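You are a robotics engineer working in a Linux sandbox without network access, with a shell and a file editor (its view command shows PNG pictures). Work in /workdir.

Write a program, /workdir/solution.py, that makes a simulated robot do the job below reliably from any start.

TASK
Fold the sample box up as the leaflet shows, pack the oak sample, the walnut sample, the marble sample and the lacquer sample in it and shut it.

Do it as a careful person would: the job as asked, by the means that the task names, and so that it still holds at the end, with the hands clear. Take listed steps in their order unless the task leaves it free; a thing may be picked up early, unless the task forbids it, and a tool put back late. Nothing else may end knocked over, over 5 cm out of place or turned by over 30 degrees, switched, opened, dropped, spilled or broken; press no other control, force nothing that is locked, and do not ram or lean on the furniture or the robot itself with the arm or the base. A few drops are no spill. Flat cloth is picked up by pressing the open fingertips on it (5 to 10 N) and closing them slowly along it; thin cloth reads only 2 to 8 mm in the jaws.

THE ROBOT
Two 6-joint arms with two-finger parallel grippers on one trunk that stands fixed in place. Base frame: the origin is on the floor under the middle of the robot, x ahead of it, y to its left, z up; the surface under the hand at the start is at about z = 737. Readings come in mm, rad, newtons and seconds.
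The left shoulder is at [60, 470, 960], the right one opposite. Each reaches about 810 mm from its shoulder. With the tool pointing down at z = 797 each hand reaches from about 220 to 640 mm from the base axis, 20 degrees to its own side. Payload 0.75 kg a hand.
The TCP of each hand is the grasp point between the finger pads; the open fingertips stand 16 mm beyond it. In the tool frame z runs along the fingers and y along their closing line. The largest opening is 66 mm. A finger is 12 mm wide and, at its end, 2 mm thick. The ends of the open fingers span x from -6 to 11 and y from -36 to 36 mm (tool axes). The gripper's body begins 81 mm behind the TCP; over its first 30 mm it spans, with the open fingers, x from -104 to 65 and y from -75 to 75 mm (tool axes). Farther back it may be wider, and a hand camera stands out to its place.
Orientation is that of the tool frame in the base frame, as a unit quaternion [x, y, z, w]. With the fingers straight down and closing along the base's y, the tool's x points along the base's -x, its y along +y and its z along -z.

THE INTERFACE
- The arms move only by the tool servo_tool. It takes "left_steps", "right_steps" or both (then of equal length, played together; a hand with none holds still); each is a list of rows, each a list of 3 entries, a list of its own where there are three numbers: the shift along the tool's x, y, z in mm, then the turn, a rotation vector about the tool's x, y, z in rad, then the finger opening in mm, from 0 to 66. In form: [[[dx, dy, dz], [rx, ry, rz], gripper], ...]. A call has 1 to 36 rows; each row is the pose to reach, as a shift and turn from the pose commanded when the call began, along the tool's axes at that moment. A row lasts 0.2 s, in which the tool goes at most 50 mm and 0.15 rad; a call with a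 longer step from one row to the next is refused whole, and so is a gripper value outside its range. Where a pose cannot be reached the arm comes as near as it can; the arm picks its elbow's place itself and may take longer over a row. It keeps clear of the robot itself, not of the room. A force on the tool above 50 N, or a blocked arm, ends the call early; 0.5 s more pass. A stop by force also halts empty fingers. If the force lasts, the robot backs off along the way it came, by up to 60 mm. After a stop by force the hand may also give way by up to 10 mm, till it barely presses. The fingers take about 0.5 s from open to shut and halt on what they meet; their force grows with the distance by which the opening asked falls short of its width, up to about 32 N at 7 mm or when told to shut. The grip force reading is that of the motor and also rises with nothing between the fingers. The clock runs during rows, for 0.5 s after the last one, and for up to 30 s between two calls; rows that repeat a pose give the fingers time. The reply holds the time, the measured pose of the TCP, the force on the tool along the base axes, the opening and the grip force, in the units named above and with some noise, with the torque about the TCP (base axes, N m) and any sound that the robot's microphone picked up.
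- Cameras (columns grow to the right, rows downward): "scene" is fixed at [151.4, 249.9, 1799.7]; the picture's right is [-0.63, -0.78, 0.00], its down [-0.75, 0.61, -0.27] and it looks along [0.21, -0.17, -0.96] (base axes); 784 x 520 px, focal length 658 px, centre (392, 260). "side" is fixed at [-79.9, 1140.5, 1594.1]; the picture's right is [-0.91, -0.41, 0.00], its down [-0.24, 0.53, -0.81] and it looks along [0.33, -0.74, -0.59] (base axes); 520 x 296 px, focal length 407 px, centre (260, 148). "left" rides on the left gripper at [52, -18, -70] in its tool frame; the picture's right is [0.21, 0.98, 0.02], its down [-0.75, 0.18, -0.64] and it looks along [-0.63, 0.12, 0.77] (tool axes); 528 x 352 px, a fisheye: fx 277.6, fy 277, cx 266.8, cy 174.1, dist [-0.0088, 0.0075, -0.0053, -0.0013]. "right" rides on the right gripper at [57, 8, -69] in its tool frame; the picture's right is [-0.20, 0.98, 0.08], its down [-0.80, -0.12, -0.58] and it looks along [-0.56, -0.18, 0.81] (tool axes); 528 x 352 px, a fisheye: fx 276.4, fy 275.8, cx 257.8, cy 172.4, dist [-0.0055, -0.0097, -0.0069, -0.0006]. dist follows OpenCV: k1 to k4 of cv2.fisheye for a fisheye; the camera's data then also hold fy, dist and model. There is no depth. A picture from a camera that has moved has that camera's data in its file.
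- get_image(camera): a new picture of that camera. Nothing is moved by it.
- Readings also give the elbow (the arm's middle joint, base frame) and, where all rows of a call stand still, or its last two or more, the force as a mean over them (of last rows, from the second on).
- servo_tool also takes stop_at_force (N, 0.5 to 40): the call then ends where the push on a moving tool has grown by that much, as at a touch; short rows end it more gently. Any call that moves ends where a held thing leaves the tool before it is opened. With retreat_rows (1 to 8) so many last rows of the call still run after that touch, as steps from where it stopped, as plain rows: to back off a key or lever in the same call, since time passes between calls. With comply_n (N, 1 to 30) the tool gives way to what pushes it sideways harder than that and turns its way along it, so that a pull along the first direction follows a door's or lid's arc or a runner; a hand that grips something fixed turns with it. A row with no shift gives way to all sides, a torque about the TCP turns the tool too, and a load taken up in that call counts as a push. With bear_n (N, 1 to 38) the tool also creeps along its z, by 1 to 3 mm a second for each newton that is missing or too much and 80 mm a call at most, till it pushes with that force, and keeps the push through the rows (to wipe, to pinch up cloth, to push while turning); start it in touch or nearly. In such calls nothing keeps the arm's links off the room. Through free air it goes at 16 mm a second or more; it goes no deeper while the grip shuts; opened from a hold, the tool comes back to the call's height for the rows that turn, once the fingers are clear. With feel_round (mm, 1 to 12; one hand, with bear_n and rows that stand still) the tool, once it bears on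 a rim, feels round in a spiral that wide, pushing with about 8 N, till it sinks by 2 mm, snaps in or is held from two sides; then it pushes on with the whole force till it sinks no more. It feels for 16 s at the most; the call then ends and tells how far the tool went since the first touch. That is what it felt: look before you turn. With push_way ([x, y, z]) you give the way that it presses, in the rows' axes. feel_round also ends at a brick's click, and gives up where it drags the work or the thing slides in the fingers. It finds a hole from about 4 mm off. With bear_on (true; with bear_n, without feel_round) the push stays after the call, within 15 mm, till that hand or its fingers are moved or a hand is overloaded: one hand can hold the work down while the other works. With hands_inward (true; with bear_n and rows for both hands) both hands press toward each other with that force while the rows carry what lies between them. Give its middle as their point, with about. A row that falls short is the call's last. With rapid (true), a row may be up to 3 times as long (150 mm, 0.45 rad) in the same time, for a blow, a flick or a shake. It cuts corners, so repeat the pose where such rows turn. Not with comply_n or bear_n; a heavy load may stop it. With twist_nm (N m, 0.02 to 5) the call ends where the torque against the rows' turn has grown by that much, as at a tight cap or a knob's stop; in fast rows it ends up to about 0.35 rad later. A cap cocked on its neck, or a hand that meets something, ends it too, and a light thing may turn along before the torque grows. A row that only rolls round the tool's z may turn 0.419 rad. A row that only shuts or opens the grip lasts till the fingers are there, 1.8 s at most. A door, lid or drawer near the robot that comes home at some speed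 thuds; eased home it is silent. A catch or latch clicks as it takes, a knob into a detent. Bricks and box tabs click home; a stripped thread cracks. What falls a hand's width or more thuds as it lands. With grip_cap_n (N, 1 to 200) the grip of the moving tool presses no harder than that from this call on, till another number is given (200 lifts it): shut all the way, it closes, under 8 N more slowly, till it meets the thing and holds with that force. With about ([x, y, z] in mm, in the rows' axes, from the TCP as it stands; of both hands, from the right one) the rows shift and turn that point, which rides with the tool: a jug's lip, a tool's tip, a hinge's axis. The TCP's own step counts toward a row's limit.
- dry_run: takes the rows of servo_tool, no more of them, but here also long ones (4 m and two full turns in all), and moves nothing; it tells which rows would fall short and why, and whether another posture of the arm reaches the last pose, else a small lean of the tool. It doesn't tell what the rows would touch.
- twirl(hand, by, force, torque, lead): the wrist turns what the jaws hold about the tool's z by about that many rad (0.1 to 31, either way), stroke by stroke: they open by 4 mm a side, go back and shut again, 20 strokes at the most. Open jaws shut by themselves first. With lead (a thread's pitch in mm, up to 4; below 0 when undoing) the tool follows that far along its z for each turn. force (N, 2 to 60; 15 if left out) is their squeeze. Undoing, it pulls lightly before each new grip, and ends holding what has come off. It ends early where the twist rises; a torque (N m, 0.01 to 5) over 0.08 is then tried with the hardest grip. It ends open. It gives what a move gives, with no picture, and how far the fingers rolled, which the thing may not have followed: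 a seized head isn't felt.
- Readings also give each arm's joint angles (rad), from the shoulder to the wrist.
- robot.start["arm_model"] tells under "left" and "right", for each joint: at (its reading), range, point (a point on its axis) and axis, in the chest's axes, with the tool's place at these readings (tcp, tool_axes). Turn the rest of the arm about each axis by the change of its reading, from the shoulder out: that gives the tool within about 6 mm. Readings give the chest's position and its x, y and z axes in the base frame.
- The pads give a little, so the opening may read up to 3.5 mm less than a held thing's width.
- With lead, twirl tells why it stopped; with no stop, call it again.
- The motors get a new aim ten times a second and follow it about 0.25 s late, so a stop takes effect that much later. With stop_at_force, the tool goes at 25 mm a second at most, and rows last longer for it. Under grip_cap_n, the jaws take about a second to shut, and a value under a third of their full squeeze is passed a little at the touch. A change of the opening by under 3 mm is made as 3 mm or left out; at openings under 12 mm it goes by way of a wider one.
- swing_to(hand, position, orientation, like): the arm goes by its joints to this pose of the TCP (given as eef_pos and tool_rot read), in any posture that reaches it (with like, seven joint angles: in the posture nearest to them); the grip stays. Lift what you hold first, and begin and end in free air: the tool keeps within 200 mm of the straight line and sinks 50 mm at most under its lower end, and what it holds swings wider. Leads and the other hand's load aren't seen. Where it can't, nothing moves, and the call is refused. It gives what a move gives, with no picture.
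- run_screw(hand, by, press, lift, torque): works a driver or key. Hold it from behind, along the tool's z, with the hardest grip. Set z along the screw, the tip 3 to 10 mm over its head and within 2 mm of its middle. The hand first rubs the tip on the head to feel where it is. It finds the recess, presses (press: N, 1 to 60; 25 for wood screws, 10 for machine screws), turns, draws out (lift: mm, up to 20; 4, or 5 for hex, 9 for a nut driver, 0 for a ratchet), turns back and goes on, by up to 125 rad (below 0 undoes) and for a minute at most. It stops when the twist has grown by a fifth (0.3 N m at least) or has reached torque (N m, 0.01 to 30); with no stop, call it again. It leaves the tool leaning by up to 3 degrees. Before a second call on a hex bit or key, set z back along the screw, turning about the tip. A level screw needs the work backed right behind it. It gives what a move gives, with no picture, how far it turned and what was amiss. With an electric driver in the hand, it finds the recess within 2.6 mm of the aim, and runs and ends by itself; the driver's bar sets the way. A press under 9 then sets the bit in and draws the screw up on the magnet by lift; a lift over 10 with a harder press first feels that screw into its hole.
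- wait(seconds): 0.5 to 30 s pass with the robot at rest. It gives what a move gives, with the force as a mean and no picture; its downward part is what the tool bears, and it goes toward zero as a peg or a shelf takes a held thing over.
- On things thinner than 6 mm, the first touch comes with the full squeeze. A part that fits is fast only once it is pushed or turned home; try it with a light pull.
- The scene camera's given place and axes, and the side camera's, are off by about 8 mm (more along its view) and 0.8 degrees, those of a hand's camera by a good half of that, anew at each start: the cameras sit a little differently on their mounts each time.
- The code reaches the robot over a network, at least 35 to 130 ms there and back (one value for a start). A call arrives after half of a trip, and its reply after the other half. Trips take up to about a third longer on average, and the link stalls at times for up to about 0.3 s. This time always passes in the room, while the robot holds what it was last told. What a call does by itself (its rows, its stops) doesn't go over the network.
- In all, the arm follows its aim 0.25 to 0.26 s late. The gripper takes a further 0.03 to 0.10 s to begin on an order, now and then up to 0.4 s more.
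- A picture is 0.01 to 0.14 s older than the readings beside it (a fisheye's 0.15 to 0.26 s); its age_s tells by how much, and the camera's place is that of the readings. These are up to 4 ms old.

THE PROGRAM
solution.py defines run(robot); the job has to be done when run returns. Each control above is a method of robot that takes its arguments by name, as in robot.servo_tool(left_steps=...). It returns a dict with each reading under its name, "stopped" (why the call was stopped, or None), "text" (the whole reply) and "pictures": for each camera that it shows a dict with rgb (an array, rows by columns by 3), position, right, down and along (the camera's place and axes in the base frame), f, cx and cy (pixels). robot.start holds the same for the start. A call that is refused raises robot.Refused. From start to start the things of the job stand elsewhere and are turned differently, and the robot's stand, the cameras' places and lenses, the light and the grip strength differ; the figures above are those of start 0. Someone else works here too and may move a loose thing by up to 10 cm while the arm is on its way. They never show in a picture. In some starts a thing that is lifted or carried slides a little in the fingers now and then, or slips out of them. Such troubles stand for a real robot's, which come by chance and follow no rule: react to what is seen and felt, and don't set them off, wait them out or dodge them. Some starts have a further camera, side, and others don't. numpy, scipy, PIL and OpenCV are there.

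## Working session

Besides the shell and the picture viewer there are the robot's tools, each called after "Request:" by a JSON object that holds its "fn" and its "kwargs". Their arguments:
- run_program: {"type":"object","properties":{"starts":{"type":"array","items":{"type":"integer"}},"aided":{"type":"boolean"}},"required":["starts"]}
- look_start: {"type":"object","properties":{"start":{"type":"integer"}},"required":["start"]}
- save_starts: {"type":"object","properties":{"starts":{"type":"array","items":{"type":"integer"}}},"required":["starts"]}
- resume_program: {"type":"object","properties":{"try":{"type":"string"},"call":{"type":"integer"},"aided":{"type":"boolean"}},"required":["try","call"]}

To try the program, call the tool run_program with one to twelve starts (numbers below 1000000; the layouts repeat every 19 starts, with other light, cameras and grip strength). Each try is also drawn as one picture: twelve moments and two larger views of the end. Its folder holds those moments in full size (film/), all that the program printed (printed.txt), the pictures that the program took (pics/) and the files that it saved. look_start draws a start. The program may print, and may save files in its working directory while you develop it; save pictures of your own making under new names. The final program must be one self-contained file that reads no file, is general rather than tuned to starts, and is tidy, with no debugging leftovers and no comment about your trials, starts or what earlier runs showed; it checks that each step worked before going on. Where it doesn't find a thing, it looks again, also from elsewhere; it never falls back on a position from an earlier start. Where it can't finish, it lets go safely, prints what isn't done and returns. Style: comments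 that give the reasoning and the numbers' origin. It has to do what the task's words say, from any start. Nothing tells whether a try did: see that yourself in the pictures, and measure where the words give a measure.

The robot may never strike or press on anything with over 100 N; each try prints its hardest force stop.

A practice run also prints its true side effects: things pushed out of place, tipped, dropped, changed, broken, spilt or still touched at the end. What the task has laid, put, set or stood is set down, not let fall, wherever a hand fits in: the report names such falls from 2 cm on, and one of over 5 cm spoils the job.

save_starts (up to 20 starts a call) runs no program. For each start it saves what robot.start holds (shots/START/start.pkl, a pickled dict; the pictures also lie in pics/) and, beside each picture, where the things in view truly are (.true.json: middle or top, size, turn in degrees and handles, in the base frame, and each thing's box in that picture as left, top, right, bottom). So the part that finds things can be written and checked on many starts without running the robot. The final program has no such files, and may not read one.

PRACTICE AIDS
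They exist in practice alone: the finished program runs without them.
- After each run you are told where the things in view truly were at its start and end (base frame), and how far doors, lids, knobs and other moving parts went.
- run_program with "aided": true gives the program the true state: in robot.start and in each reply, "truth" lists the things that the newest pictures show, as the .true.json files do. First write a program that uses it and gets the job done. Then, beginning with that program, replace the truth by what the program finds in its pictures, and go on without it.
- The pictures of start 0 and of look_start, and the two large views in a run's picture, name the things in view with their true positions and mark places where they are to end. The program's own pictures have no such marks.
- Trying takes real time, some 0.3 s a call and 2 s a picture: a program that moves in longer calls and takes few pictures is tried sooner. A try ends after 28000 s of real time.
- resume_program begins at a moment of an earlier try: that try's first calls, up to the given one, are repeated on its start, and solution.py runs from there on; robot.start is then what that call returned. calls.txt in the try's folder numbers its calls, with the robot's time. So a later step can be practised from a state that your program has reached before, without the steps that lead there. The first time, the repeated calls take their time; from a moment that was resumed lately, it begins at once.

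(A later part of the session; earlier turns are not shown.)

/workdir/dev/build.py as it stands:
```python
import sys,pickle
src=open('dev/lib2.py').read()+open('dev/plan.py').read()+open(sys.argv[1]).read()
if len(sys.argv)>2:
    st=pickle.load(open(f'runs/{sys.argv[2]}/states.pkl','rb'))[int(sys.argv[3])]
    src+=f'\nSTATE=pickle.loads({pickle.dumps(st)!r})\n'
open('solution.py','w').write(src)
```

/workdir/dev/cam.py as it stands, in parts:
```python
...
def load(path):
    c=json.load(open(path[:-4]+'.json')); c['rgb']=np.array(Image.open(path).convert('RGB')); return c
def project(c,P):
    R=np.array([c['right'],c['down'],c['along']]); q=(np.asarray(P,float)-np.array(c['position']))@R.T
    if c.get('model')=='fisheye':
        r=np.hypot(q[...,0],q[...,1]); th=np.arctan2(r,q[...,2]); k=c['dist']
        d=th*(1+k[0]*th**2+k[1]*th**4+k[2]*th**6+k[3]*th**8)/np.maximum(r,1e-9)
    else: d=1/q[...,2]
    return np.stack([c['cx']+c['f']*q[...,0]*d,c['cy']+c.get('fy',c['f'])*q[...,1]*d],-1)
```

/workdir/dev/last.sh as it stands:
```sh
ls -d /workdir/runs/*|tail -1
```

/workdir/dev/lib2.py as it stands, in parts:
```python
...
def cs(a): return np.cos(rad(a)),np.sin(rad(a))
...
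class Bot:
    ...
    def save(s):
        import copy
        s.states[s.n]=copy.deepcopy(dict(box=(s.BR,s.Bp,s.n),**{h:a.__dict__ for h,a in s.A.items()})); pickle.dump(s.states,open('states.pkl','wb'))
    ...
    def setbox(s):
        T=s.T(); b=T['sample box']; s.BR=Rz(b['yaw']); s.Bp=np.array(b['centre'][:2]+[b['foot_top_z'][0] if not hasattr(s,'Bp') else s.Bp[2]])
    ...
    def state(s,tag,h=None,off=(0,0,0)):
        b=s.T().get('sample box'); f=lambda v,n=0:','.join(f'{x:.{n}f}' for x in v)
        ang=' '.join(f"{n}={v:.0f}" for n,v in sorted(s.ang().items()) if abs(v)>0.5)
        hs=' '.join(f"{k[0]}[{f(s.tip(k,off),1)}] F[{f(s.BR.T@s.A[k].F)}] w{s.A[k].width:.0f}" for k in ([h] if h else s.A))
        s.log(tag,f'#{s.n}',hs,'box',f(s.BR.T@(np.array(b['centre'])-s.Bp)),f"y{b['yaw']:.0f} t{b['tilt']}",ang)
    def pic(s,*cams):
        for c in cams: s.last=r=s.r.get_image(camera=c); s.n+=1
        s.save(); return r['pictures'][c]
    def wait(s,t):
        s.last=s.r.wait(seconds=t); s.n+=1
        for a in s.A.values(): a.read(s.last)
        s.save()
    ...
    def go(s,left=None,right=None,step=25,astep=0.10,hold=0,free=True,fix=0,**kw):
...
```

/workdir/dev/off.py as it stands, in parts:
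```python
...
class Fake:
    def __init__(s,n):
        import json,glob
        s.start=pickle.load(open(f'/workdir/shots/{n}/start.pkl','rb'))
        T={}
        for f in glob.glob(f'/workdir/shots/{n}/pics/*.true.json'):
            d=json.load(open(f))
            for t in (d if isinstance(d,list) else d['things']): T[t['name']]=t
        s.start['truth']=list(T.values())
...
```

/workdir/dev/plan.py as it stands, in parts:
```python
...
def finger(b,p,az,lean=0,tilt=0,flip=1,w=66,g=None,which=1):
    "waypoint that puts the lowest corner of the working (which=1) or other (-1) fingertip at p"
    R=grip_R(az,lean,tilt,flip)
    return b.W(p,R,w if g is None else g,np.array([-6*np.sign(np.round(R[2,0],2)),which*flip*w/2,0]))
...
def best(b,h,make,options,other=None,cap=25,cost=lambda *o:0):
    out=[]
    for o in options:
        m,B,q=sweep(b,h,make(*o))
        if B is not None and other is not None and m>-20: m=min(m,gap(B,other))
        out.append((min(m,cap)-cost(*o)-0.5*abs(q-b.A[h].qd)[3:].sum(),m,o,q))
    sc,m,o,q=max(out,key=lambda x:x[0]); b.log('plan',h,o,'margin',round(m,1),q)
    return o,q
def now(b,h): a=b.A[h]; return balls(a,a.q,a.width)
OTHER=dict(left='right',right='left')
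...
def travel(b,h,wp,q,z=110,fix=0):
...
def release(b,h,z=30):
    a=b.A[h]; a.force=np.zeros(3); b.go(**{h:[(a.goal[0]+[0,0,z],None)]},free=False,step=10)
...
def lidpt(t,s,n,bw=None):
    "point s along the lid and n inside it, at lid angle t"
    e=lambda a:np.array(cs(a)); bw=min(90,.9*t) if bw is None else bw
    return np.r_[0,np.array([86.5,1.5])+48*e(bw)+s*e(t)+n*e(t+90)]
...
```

View /workdir/tmp/s.png

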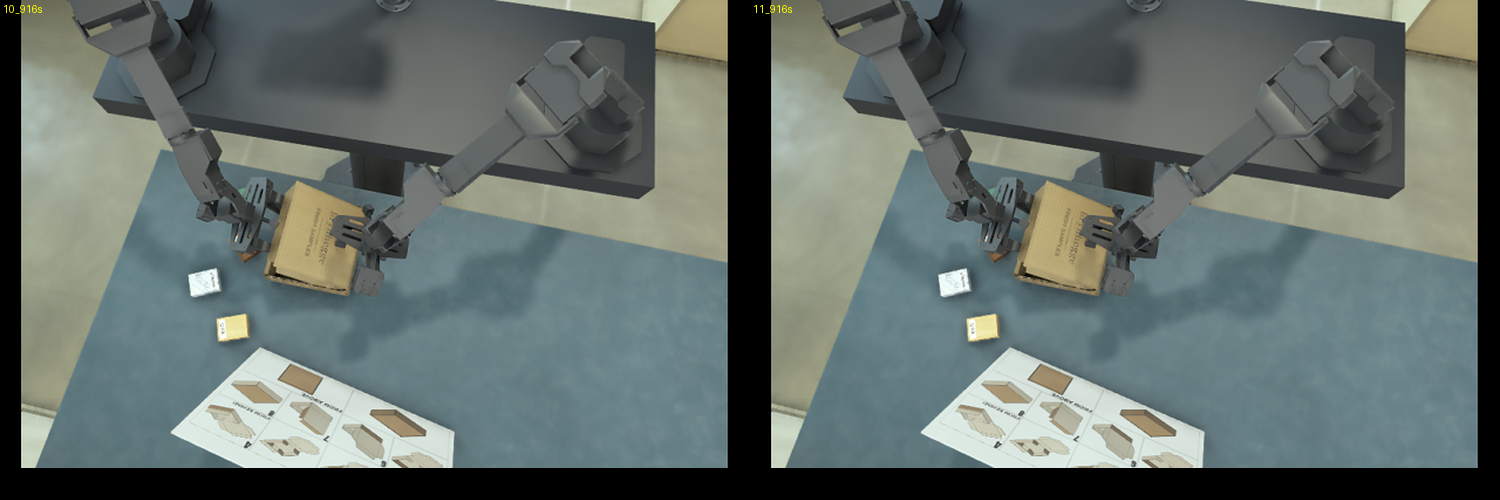

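```bash
cd /workdir; cat >> dev/plan.py <<'E'
def lid_in(b,h):
    a=b.A[h]; k=OTHER[h]; b.setbox(); go=lambda *w,**k:b.go(**{h:list(w)},**k)
    A=lambda t:finger(b,lidpt(t,135,-1.5,90),0,38,0,-1,66,which=0)
    T=lambda tilt,flip,up=0,back=0:finger(b,np.array([0,-75,52+up])+back*np.array([0,-cs(tilt)[1],cs(tilt)[0]]),90,0,tilt,flip,0,which=0)
    go(A(140),free=False); release(b,k,6); b.go(**{k:[(b.A[k].goal[0]+b.BR@[0,-80,10],None)]})
    o,q=best(b,k,lambda f:[T(t,f) for t in(58,46,34)],[(1,),(-1,)],now(b,h)); f=o[0]
    travel(b,k,T(58,f,4,70),q,z=80); b.setbox(); b.go(**{k:[T(58,f,5)]},fix=2); b.A[k].force=np.array([0,0,-8.]); b.go(**{k:[T(58,f)]},free=False); b.state('horn')
    go(A(159),free=False,step=5); b.state('159')
    for t in(50,42,34): b.go(**{k:[T(t,f)]},free=False,astep=.05); b.state(f'tilt {t}')
    for t in(164,168,172): go(A(t),free=False,step=4); b.state(f'down {t}')
    a.force=np.array([0,0,-3.]); go(A(172),free=False); b.state('push'); b.pic('scene')
    b.A[k].force=np.zeros(3); b.go(**{k:[T(50,f,2,2),T(58,f,4,50)]},free=False,step=4); b.state('out')
    for F in(3,8): a.force=np.array([0,0,-F]); go(A(181),free=False,step=4,hold=2); b.state(f'press{F}',h)
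    b.wait(15); release(b,h,60); b.state('free',h); b.wait(30); b.wait(30); b.state('later',h); b.pic('right','left','scene')
E
cat > dev/e24.py <<'E'
def main(b):
    lid_in(b,'left')
E
python dev/off.py 4 dev/e24.py 048_start4 310 2>&1 | head -12; python dev/build.py dev/e24.py 048_start4 310
```

```text
plan right (1,) margin 30.4 [ 0.473  0.657  1.985  1.683  0.863 -0.975]
calls 331
```

Request:
{"fn": "resume_program", "kwargs": {"try": "048_start4", "call": 310, "aided": true}}

```text
start 4: the program ran to its end; ended at 1000 s after 26 calls; force stops 0; side effects: none; picture: runs/049_start4/film.png
truly, at the start (base frame, mm): sample box middle [411.0, 119.0, 733.0], turned 6.0 degrees; oak sample middle [558.0, -128.0, 740.0], turned 19.0 degrees; sample box inside top [411.0, 120.0, 734.0], turned 6.0 degrees; walnut sample middle [422.0, -217.0, 740.0], turned -43.0 degrees; marble sample middle [517.0, -280.0, 740.0], turned -156.0 degrees; lacquer sample middle [331.0, -157.0, 740.0], turned 121.0 degrees; sample box left front ear middle [309.0, -6.0, 733.0], turned to -0.0 degrees (shut 90.0, open 0.0); sample box left side middle [296.0, 105.0, 733.0], turned to 0.0 degrees (shut 90.0, open 0.0); sample box front wall middle [424.0, 8.0, 733.0], turned to -0.0 degrees (shut 90.0, open 0.0); sample box wall top middle [427.0, -19.0, 733.0], turned to -0.0 degrees (shut 90.0, open 0.0); sample box inner wall middle [430.0, -45.0, 733.0], turned to 0.0 degrees (shut 90.0, open 0.0); sample box left back ear middle [284.0, 215.0, 733.0], turned to 0.0 degrees (shut 90.0, open 0.0); sample box back wall middle [399.0, 229.0, 733.0], turned to -0.0 degrees (shut 90.0, open 0.0); sample box right front ear middle [539.0, 20.0, 733.0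], turned to -0.0 degrees (shut 90.0, open 0.0); sample box right side middle [526.0, 132.0, 733.0], turned to 0.0 degrees (shut 90.0, open 0.0); sample box left lid wing middle [281.0, 325.0, 733.0], turned to 0.0 degrees (shut 90.0, open 0.0)
truly, at the end (base frame, mm): sample box middle [394.0, -42.0, 733.0], turned 0.0 degrees; oak sample middle [598.0, -196.0, 740.0], turned 20.0 degrees; sample box inside top [394.0, -40.0, 734.0], turned 0.0 degrees; walnut sample middle [422.0, -217.0, 740.0], turned -43.0 degrees; marble sample middle [517.0, -280.0, 740.0], turned -156.0 degrees; lacquer sample middle [327.0, -249.0, 740.0], turned 121.0 degrees; sample box wall top middle [393.0, -125.0, 781.0], turned to 87.0 degrees (shut 90.0, open 0.0); sample box front wall middle [393.0, -129.0, 757.0], turned to 89.4 degrees (shut 90.0, open 0.0); sample box inner wall middle [393.0, -122.0, 757.0], turned to 92.2 degrees (shut 90.0, open 0.0); sample box lid flap middle [393.0, -117.0, 754.0], turned to 84.9 degrees (shut 90.0, open 0.0); sample box lid middle [394.0, -35.0, 777.0], turned to 94.8 degrees (shut 90.0, open 0.0); sample box left lid wing middle [306.0, -37.0, 759.0], turned to 88.6 degrees (shut 90.0, open 0.0); sample box right lid wing middle [481.0, -38.0, 759.0], turned to 87.8 degrees (shut 90.0, open 0.0); sample box left side middle [302.0, -41.0, 757.0], turned to 89.6 degrees (shut 90.0, open 0.0); sample box right side middle [485.0, -42.0, 757.0], turned to 89.6 degrees (shut 90.0, open 0.0); sample box back wall middle [394.0, 46.0, 757.0], turned to 87.5 degrees (shut 90.0, open 0.0)
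truly, parts that move: sample box left front ear turns from 90 (shut) to 0 (open) degrees: -0 at the start, -0 to -0 on the way, -0 at the end; sample box left side turns from 90 (shut) to 0 (open) degrees: 0 at the start, 0 to 89.6 on the way, 89.6 at the end; sample box front wall turns from 90 (shut) to 0 (open) degrees: -0 at the start, -0 to 90.6 on the way, 89.4 at the end; sample box wall top turns from 90 (shut) to 0 (open) degrees: -0 at the start, -0 to 87.2 on the way, 87 at the end; sample box inner wall turns from 90 (shut) to 0 (open) degrees: 0 at the start, 0 to 92.2 on the way, 92.2 at the end; sample box left back ear turns from 90 (shut) to 0 (open) degrees: 0 at the start, 0 to 150.8 on the way, 89.5 at the end; sample box back wall turns from 90 (shut) to 0 (open) degrees: -0 at the start, -0.9 to 90.6 on the way, 87.5 at the end; sample box right front ear turns from 90 (shut) to 0 (open) degrees: -0 at the start, -0 to -0 on the way, -0 at the end
```

```bash
cd /workdir; grep -v ^plan $(dev/last.sh)/log.txt | sed -E 's/ F\[[^]]*\]//g; s/ t0 / /; s/ ([LR][FB]E|[LR]S|FW|IW|WT)=[0-9-]*//g'
```

```text
horn #317 l[-0.7,-21.3,140.9] w66 r[-1.1,-74.9,50.2] w0 box 0,0,2 y-1 BW=90 L=50 LF=60 LLW=89 RLW=86
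159 #318 l[0.5,-44.8,104.2] w66 r[-1.1,-74.8,50.2] w0 box 0,0,2 y-1 BW=90 L=67 LF=60 LLW=89 RLW=87
tilt 50 #319 l[2.4,-44.5,105.9] w66 r[1.0,-78.2,49.7] w0 box 2,-3,2 y-1 BW=88 L=68 LF=62 LLW=89 RLW=87
tilt 42 #320 l[4.8,-43.3,107.9] w66 r[3.5,-81.7,48.8] w0 box 5,-6,2 y-1 BW=84 L=71 LF=65 LLW=89 RLW=87
tilt 34 #321 l[5.0,-44.4,111.4] w66 r[1.7,-81.3,48.1] w0 box 5,-7,2 y-1 BW=86 L=68 LF=83 LLW=89 RLW=87
down 164 #322 l[4.7,-49.7,101.6] w66 r[-0.0,-78.7,48.0] w0 box 4,-6,2 y-1 BW=89 L=70 LF=96 LLW=89 RLW=87
down 168 #323 l[5.1,-54.3,102.4] w66 r[0.3,-79.2,47.8] w0 box 4,-9,2 y0 BW=90 L=68 LF=103 LLW=89 RLW=87
down 172 #324 l[5.5,-59.8,102.8] w66 r[0.7,-79.9,48.0] w0 box 4,-15,2 y0 BW=90 L=68 LF=111 LLW=89 RLW=87
push #325 l[5.5,-61.1,102.6] w66 r[0.7,-79.9,48.0] w0 box 4,-17,2 y0 BW=90 L=68 LF=113 LLW=89 RLW=87
out #327 l[1.6,-53.9,73.0] w66 r[0.6,-116.8,82.6] w0 box 1,1,2 y0 BW=90 L=81 LF=96 LLW=89 RLW=88
press3 #328 l[-0.1,-53.4,50.7] w66 box -1,1,2 y0 BW=88 L=92 LF=87 LLW=89 RLW=88
press8 #329 l[-0.3,-53.2,45.2] w66 box -1,1,2 y0 BW=88 L=95 LF=85 LLW=89 RLW=88
free #331 l[-2.8,-55.1,111.9] w66 box -1,2,2 y0 BW=88 L=95 LF=85 LLW=89 RLW=88
later #333 l[-2.7,-55.2,112.3] w66 box -1,2,2 y0 BW=88 L=95 LF=85 LLW=89 RLW=88
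```

```bash
cd /workdir
cat dev/cam.py; cat dev/vis0.py; cat tmp/cal3.py; cat dev/sheet.py
```

```text
import numpy as np, cv2, json
from PIL import Image
def load(path):
    c=json.load(open(path[:-4]+'.json')); c['rgb']=np.array(Image.open(path).convert('RGB')); return c
def project(c,P):
    R=np.array([c['right'],c['down'],c['along']]); q=(np.asarray(P,float)-np.array(c['position']))@R.T
    if c.get('model')=='fisheye':
        r=np.hypot(q[...,0],q[...,1]); th=np.arctan2(r,q[...,2]); k=c['dist']
        d=th*(1+k[0]*th**2+k[1]*th**4+k[2]*th**6+k[3]*th**8)/np.maximum(r,1e-9)
    else: d=1/q[...,2]
    return np.stack([c['cx']+c['f']*q[...,0]*d,c['cy']+c.get('fy',c['f'])*q[...,1]*d],-1)
from scipy.optimize import least_squares
from scipy import ndimage as ndi
HALF=[(0,-188.5),(32,-188.5),(35,-191),(65,-191),(68,-188.5),(86.5,-188.5),(86.5,-135),None,(93.5,-135),(93.5,-142),(126,-142),(137.5,-123),(137.5,-84),None,(139.5,-83),(139.5,83),None,(137.5,84),(137.5,120),(127,137),(94,137),None,
      (88,140),(97,143),(106,151),(115,162),(127,182),(127,275),(88,288),None,(82,298),(70,336),(0,336)]
def outline(step=4):
    P=[];N=[];I=[]
    for k,(a,b) in enumerate(zip(HALF[:-1],HALF[1:])):
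        if a is None or b is None: continue
        a=np.array(a,float);b=np.array(b,float);L=np.linalg.norm(b-a); d=(b-a)/L
        if L<6: continue
        for t in np.linspace(2.5,L-2.5,max(1,int(L/step))):
            for sx in(1,-1): P.append([sx*(a+d*t)[0],(a+d*t)[1],3]);N.append([sx*d[1],-d[0],0]);I.append((k,sx,t/L))
    return np.array(P),np.array(N),np.array(I)
def proj(c,q):
    if c.get('model')=='fisheye':
        r=np.hypot(q[...,0],q[...,1]); th=np.arctan2(r,q[...,2]); k=c['dist']; t2=np.minimum(th,1.3)**2
        d=th*(1+t2*(k[0]+t2*(k[1]+t2*(k[2]+t2*k[3]))))/np.maximum(r,1e-9)
    else: d=1/np.maximum(q[...,2],1e-3)
    return np.stack([c['cx']+c['f']*q[...,0]*d,c['cy']+c.get('fy',c['f'])*q[...,1]*d],-1)
def campose(c): return np.array(c['position'],float),Rot.from_matrix(np.array([c['right'],c['down'],c['along']]).T).as_matrix()
def fingermask(c,mp,mR,w,m=4):
    H,Wd=c['rgb'].shape[:2]; M=np.zeros((H,Wd),np.uint8)
    hs=np.r_[-m,np.arange(0,100,6)]
    for sg in(1,-1):
        prev=None
        for h in hs:
            x=np.interp(h,[0,55,70,95],[6,22,31,25])+m; t=np.interp(h,[0,45,70,95],[2,20,25,25])+m
            ring=np.array([[sx*x,sg*(w/2+y),16-h] for sx in(1,0,-1) for y in(-m,t/2,t)])
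            uv=proj(c,(ring-mp)@mR)
            if prev is not None: cv2.fillConvexPoly(M,cv2.convexHull(np.clip(np.vstack([uv,prev]),-2000,2000).astype(np.int32)),1)
            prev=uv
    yy,xx=np.mgrid[:H,:Wd]; M[np.hypot(xx-c['cx'],yy-c['cy'])>1.0*c['f']]=1
    M[:2]=1;M[-2:]=1;M[:,:2]=1;M[:,-2:]=1
    return M
def samp(im,uv,b=0): return cv2.remap(im,uv[...,0].astype(np.float32),uv[...,1].astype(np.float32),cv2.INTER_LINEAR,borderMode=cv2.BORDER_CONSTANT,borderValue=b)
def edges(c,F,M,p,R,P,N,L):
    uv=proj(c,(P-p)@R); Tn=np.cross([0,0,1],N); t=proj(c,(P+Tn*0.5-p)@R)-uv; t/=np.linalg.norm(t,axis=1)[:,None]+1e-9
    n=np.column_stack([t[:,1],-t[:,0]]); n*=np.sign((n*(proj(c,(P+N*0.5-p)@R)-uv)).sum(1))[:,None]
    k=np.arange(-L-4,L+4.1,0.5); S=uv[:,None]+n[:,None]*k[None,:,None]
    f=samp(F,S); bad=samp(M.astype(np.float32),S,1)>0
    ch=f[...,0]; lu=f[...,1]
    sc=(ch[:,:-16]-ch[:,16:]); g=(lu[:,6:-10]-lu[:,10:-6]); ok=~(bad[:,:-16]|bad[:,16:])&(sc>0.35)
    s=np.where(ok,g*sc,0); j=s.argmax(1); i=np.arange(len(j)); good=(s[i,j]>3)&(j>0)&(j<s.shape[1]-1)
    j=np.clip(j,1,s.shape[1]-2); a,b,cc=g[i,j-1],g[i,j],g[i,j+1]
    d=k[8:-8][j]+0.5*np.clip(0.5*(a-cc)/np.minimum(a-2*b+cc,-1e-6),-1,1)
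    return good,uv+n*d[:,None],n
def feat(c):
    im=cv2.GaussianBlur(c['rgb'].astype(np.float32),(0,0),0.8)
    return np.dstack([np.log((im[...,0]+8)/(im[...,2]+8)),im[...,0]])
def fitcam(c,M,p,R,P,N):
    F=feat(c); x=np.zeros(6); pose=lambda x:(p+x[:3],rotv(x[3:])@R)
    for L in(35,20,10,5,3):
        good,uv,n=edges(c,F,M,*pose(x),P,N,L)
        def res(x):
            q,Q=pose(x); r=((proj(c,(P[good]-q)@Q)-uv[good])*n[good]).sum(1); s=L/6
            return np.r_[np.sign(r)*np.sqrt(np.log1p((r/s)**2)),x[:3]/12,x[3:]/0.1]
        o=least_squares(res,x,x_scale=[1,1,1,.005,.005,.005]); x=o.x
    q,Q=pose(x); r=((proj(c,(P[good]-q)@Q)-uv[good])*n[good]).sum(1)
    return q,Q,dict(good=good,uv=uv,n=n,r=r,H=o.jac.T@o.jac)
exec(open('dev/lib1.py').read()); exec(open('dev/vis0.py').read())
P,N,I=outline(); out=pickle.load(open('tmp/cal.pkl','rb'))
segs=sorted(set(I[:,0].astype(int))); si=np.array([segs.index(k) for k in I[:,0].astype(int)]); ns=len(segs)
sets=[]
for di,(d,(log,st,Bp,BR)) in enumerate(out.items()):
  for h in('left','right'):
    a=Arm(st,h); Ls=[l for l in log if l['h']==h and l['good'].sum()>60 and np.percentile(abs(l['r']),80)<0.7]
    mp=np.mean([l['mp'] for l in Ls],0); mR=Rot.from_matrix([l['mR'] for l in Ls]).mean().as_matrix()
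    for l in Ls:
        p,R=campose(l['cam']); tR=R@mR.T; l['q']=a.ik(p-tR@mp,tR,l['q']); l['g']=a.grav(l['q'])
    sets.append((di,a,Ls,mp,mR,Bp,BR))
def res(x,detail=False):
    G=x[:2*ns+3]; B=x[2*ns+3:2*ns+3+12].reshape(2,6); S=x[2*ns+15:].reshape(4,-1); r=[]
    Pm=P+N*(G[:ns][si]+G[ns:2*ns][si]*(I[:,2]-.5))[:,None]
    for (di,a,Ls,mp,mR,Bp,BR),s in zip(sets,S):
        Pw=Pm@(rotv(B[di,3:])@BR).T+Bp+B[di,:3]
        for l in Ls:
            p,R=a.fk(l['q']+s[:6]+np.r_[0,s[12:16],0]*l['g']+s[16:22]*l['side']); q=p+R@(mp+s[6:9])+s[22:25]; Q=R@rotv(s[9:12])@mR; g=l['good']
            r.append(((proj(l['cam'],(Pw[g]-q)@Q)+G[-2:]-l['uv'][g])*l['n'][g]).sum(1)+G[-3])
    return r if detail else np.concatenate(r)
pri=np.r_[[.7]*ns,[1]*ns,1,1,1,[.5,.5,.5,1e-4,1e-4,.003]*2,([.05]*6+[4]*3+[.01]*3+[.01]*4+[.002]*6+[1]*3)*4]
pri[segs.index(14)]=0.05
x=np.zeros(len(pri))
for it in range(6):
    r=res(x); w=1/np.sqrt(1+(r/max(0.3,2*np.median(abs(r))))**2)
    if it in(0,1,3): J=np.array([(res(x+np.eye(len(x))[i]*pri[i]*1e-3)-r)/1e-3 for i in range(len(x))]).T
    A=np.vstack([J*w[:,None],np.eye(len(x))]); x=x-pri*np.linalg.lstsq(A,np.r_[r*w,x/pri],rcond=None)[0]
r=res(x); print(np.median(abs(r)),np.percentile(abs(r),90))
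for i,k in enumerate(segs): print(HALF[k],HALF[k+1],(x[i]-x[ns+i]/2).round(1),(x[i]+x[ns+i]/2).round(1))
print(x[2*ns:2*ns+3]); print(x[2*ns+3:2*ns+15].reshape(2,6)); np.set_printoptions(precision=4); S=x[2*ns+15:].reshape(4,-1); print(S[:,:12]);print(S[:,12:])
print(np.round([np.median(abs(v)) for v in res(x,True)],1))
import sys
from PIL import Image, ImageDraw
out=sys.argv[1]; cols=int(sys.argv[2]); w=int(sys.argv[3]); fs=sys.argv[4:]
h=w*2//3
W=Image.new('RGB',(w*cols,h*((len(fs)+cols-1)//cols)))
for k,f in enumerate(fs):
    crop=None
    if '@' in f: f,c=f.split('@'); crop=tuple(map(int,c.split(',')))
    im=Image.open(f).convert('RGB')
    if crop: im=im.crop(crop)
    s=min(w/im.width,h/im.height); im=im.resize((int(im.width*s),int(im.height*s)),Image.LANCZOS)
    ImageDraw.Draw(im).text((3,3),f.split('/')[-1][:-4],fill=(255,255,0))
    W.paste(im,((k%cols)*w,(k//cols)*h))
W.save(out)
```

```bash
cd /workdir; cat > tmp/top.py <<'E'
import sys,json,glob,pickle; sys.path.insert(0,'dev')
from cam import *
S=5.; xs=np.arange(950,-50,-S); ys=np.arange(750,-600,-S); tiles=[]
for n in range(19):
    c=load(f'shots/{n}/pics/000_scene.png') if glob.glob(f'shots/{n}/pics/000_scene.png') else load(glob.glob(f'shots/{n}/pics/*scene.png')[0])
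    T={}
    for f in glob.glob(f'shots/{n}/pics/*.true.json'):
        for t in json.load(open(f))['things']: T[t['name']]=t
    X,Y=np.meshgrid(xs,ys,indexing='ij'); uv=project(c,np.dstack([X,Y,X*0+737])).astype(np.float32)
    im=cv2.remap(c['rgb'],uv[...,0],uv[...,1],cv2.INTER_LINEAR)
    px=lambda x,y:(int((750-y)/S),int((950-x)/S))
    cv2.rectangle(im,px(392+140,-40+337),px(392-140,-40-191),(255,0,0),1)
    for sy in(470,-470): cv2.circle(im,px(60,sy),int(590/S),(255,255,0),1)
    b=T['sample box']; cv2.putText(im,f"{n} y{b['yaw']:.0f}",(2,12),0,.45,(255,0,255),1); tiles.append(im)
    l=T.get('leaflet'); print(n,b['centre'][:2],b['yaw'],l and (l['centre'][:2],l['yaw']),[tuple(int(v) for v in T[k+' sample']['centre'][:2]) for k in('oak','walnut','marble','lacquer') if k+' sample' in T])
tiles.append(tiles[0]*0)
Image.fromarray(np.vstack([np.hstack(tiles[i:i+5]) for i in range(0,20,5)])).save('tmp/s.png')
E
python tmp/top.py
```

```text
0 [489.0, 228.0] 12.0 None [(308, -141), (508, -53), (348, -17), (447, -187)]
1 [373.0, 129.0] -12.0 None [(449, -283), (561, -149), (254, -151), (224, -258)]
2 [481.0, 190.0] 13.0 None [(457, -168), (305, -159), (531, -239), (364, -62)]
3 [424.0, 181.0] 3.0 None [(276, -15), (410, -159), (541, -130), (433, -62)]
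4 [411.0, 119.0] 6.0 None [(558, -128), (422, -217), (517, -280), (331, -157)]
5 [304.0, 249.0] 48.0 None [(579, 3), (547, -100), (604, 117), (442, -23)]
6 [345.0, 307.0] 17.0 None [(500, 26), (383, -49), (270, -27), (477, -122)]
7 [379.0, 164.0] 13.0 None [(431, -102), (492, -225), (391, -264), (316, -112)]
8 [374.0, 224.0] 8.0 None [(386, -147), (297, -45), (510, -135), (313, -211)]
9 [412.0, 219.0] -13.0 None [(319, -197), (614, -166), (310, -34), (447, -78)]
10 [321.0, 123.0] 24.0 None [(631, -154), (515, 144), (453, -104), (536, -8)]
11 [403.0, 100.0] 20.0 None [(577, -249), (507, -172), (467, -295), (331, -172)]
12 [275.0, 244.0] 43.0 ([486.0, 574.0], -42.0) [(517, 18), (426, 23), (566, 128), (546, 226)]
13 [481.0, 33.0] 7.0 None [(460, -227), (374, -199), (605, -163), (304, -123)]
14 [399.0, 244.0] 7.0 None [(419, -22), (294, -173), (284, -68), (429, -147)]
15 [472.0, 234.0] 2.0 None [(567, -73), (350, -78), (543, -199), (465, -111)]
16 [477.0, 244.0] -3.0 None [(411, -27), (282, -92), (298, 6), (535, -5)]
17 [377.0, 114.0] 15.0 None [(571, -119), (369, -152), (468, -107), (302, -263)]
18 [333.0, 52.0] -7.0 None [(384, -182), (507, -234), (267, -312), (491, -394)]
```

View /workdir/tmp/s.png

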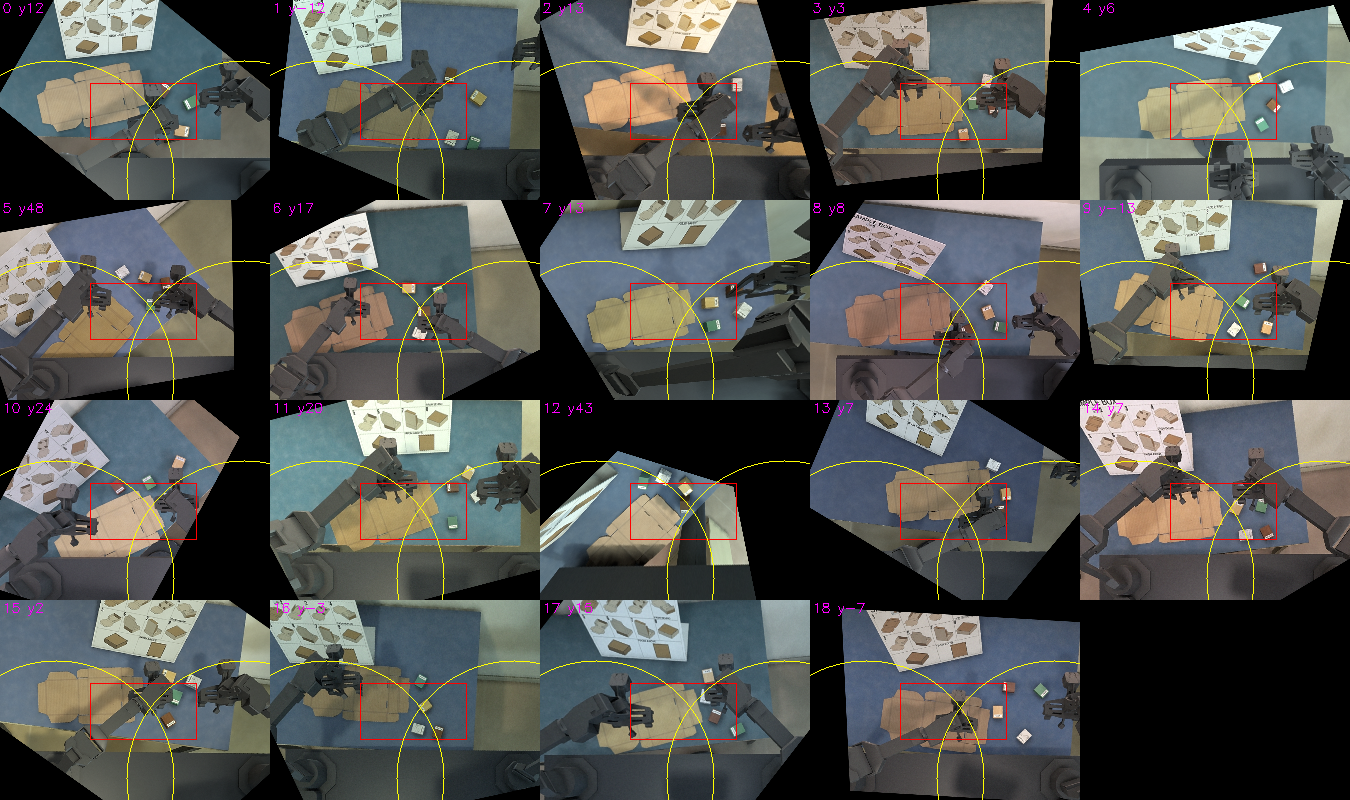

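```bash
cd /workdir && ls dev tmp runs | head -150 && wc -l dev/*.py
```

```text
dev:
build.py
cam.py
e1.py
e10.py
e11.py
e12.py
e13.py
e14.py
e15.py
e16.py
e17.py
e18.py
e19.py
e2.py
e20.py
e21.py
e22.py
e23.py
e24.py
e3.py
e4.py
e5.py
e6.py
e7.py
e8.py
e9.py
kin0.py
last.sh
lib0.py
lib1.py
lib2.py
off.py
plan.py
plot.py
prim.py
sheet.py
vis0.py

runs:
002_start0
003_start0
003_start13
004_start0
005_start13
006_start13
006_start2
006_start4
007_start2
008_start4
009_start2
010_start2
011_start2
012_start2
013_start2
014_start4
015_start4
016_start4
017_start4
018_start4
019_start4
020_start4
021_start4
022_start4
023_start4
024_start4
025_start4
026_start4
027_start4
028_start4
029_start4
030_start4
031_start4
032_start4
033_start4
034_start4
035_start4
036_start4
037_start4
038_start4
039_start4
040_start4
041_start4
042_start4
043_start4
044_start4
045_start4
046_start4
047_start4
048_start4
049_start4

tmp:
cal.pkl
cal.py
cal2.py
cal3.py
d1.py
d2.py
fr.py
g.py
geo.py
leaf0.png
log.txt
m1.py
rect.py
s.png
sheet_a.png
sheet_b.png
sheet_c.png
summ.py
top.py
    6 dev/build.py
   11 dev/cam.py
   20 dev/e1.py
   29 dev/e10.py
    6 dev/e11.py
    5 dev/e12.py
    5 dev/e13.py
   18 dev/e14.py
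    9 dev/e15.py
   13 dev/e16.py
    9 dev/e17.py
    6 dev/e18.py
   18 dev/e19.py
   18 dev/e2.py
   18 dev/e20.py
   14 dev/e21.py
   16 dev/e22.py
    9 dev/e23.py
    2 dev/e24.py
   18 dev/e3.py
   19 dev/e4.py
   14 dev/e5.py
   17 dev/e6.py
   28 dev/e7.py
   14 dev/e8.py
   33 dev/e9.py
   25 dev/kin0.py
   45 dev/lib0.py
  114 dev/lib1.py
  177 dev/lib2.py
   27 dev/off.py
  270 dev/plan.py
   19 dev/plot.py
   24 dev/prim.py
   14 dev/sheet.py
   59 dev/vis0.py
 1149 total
```

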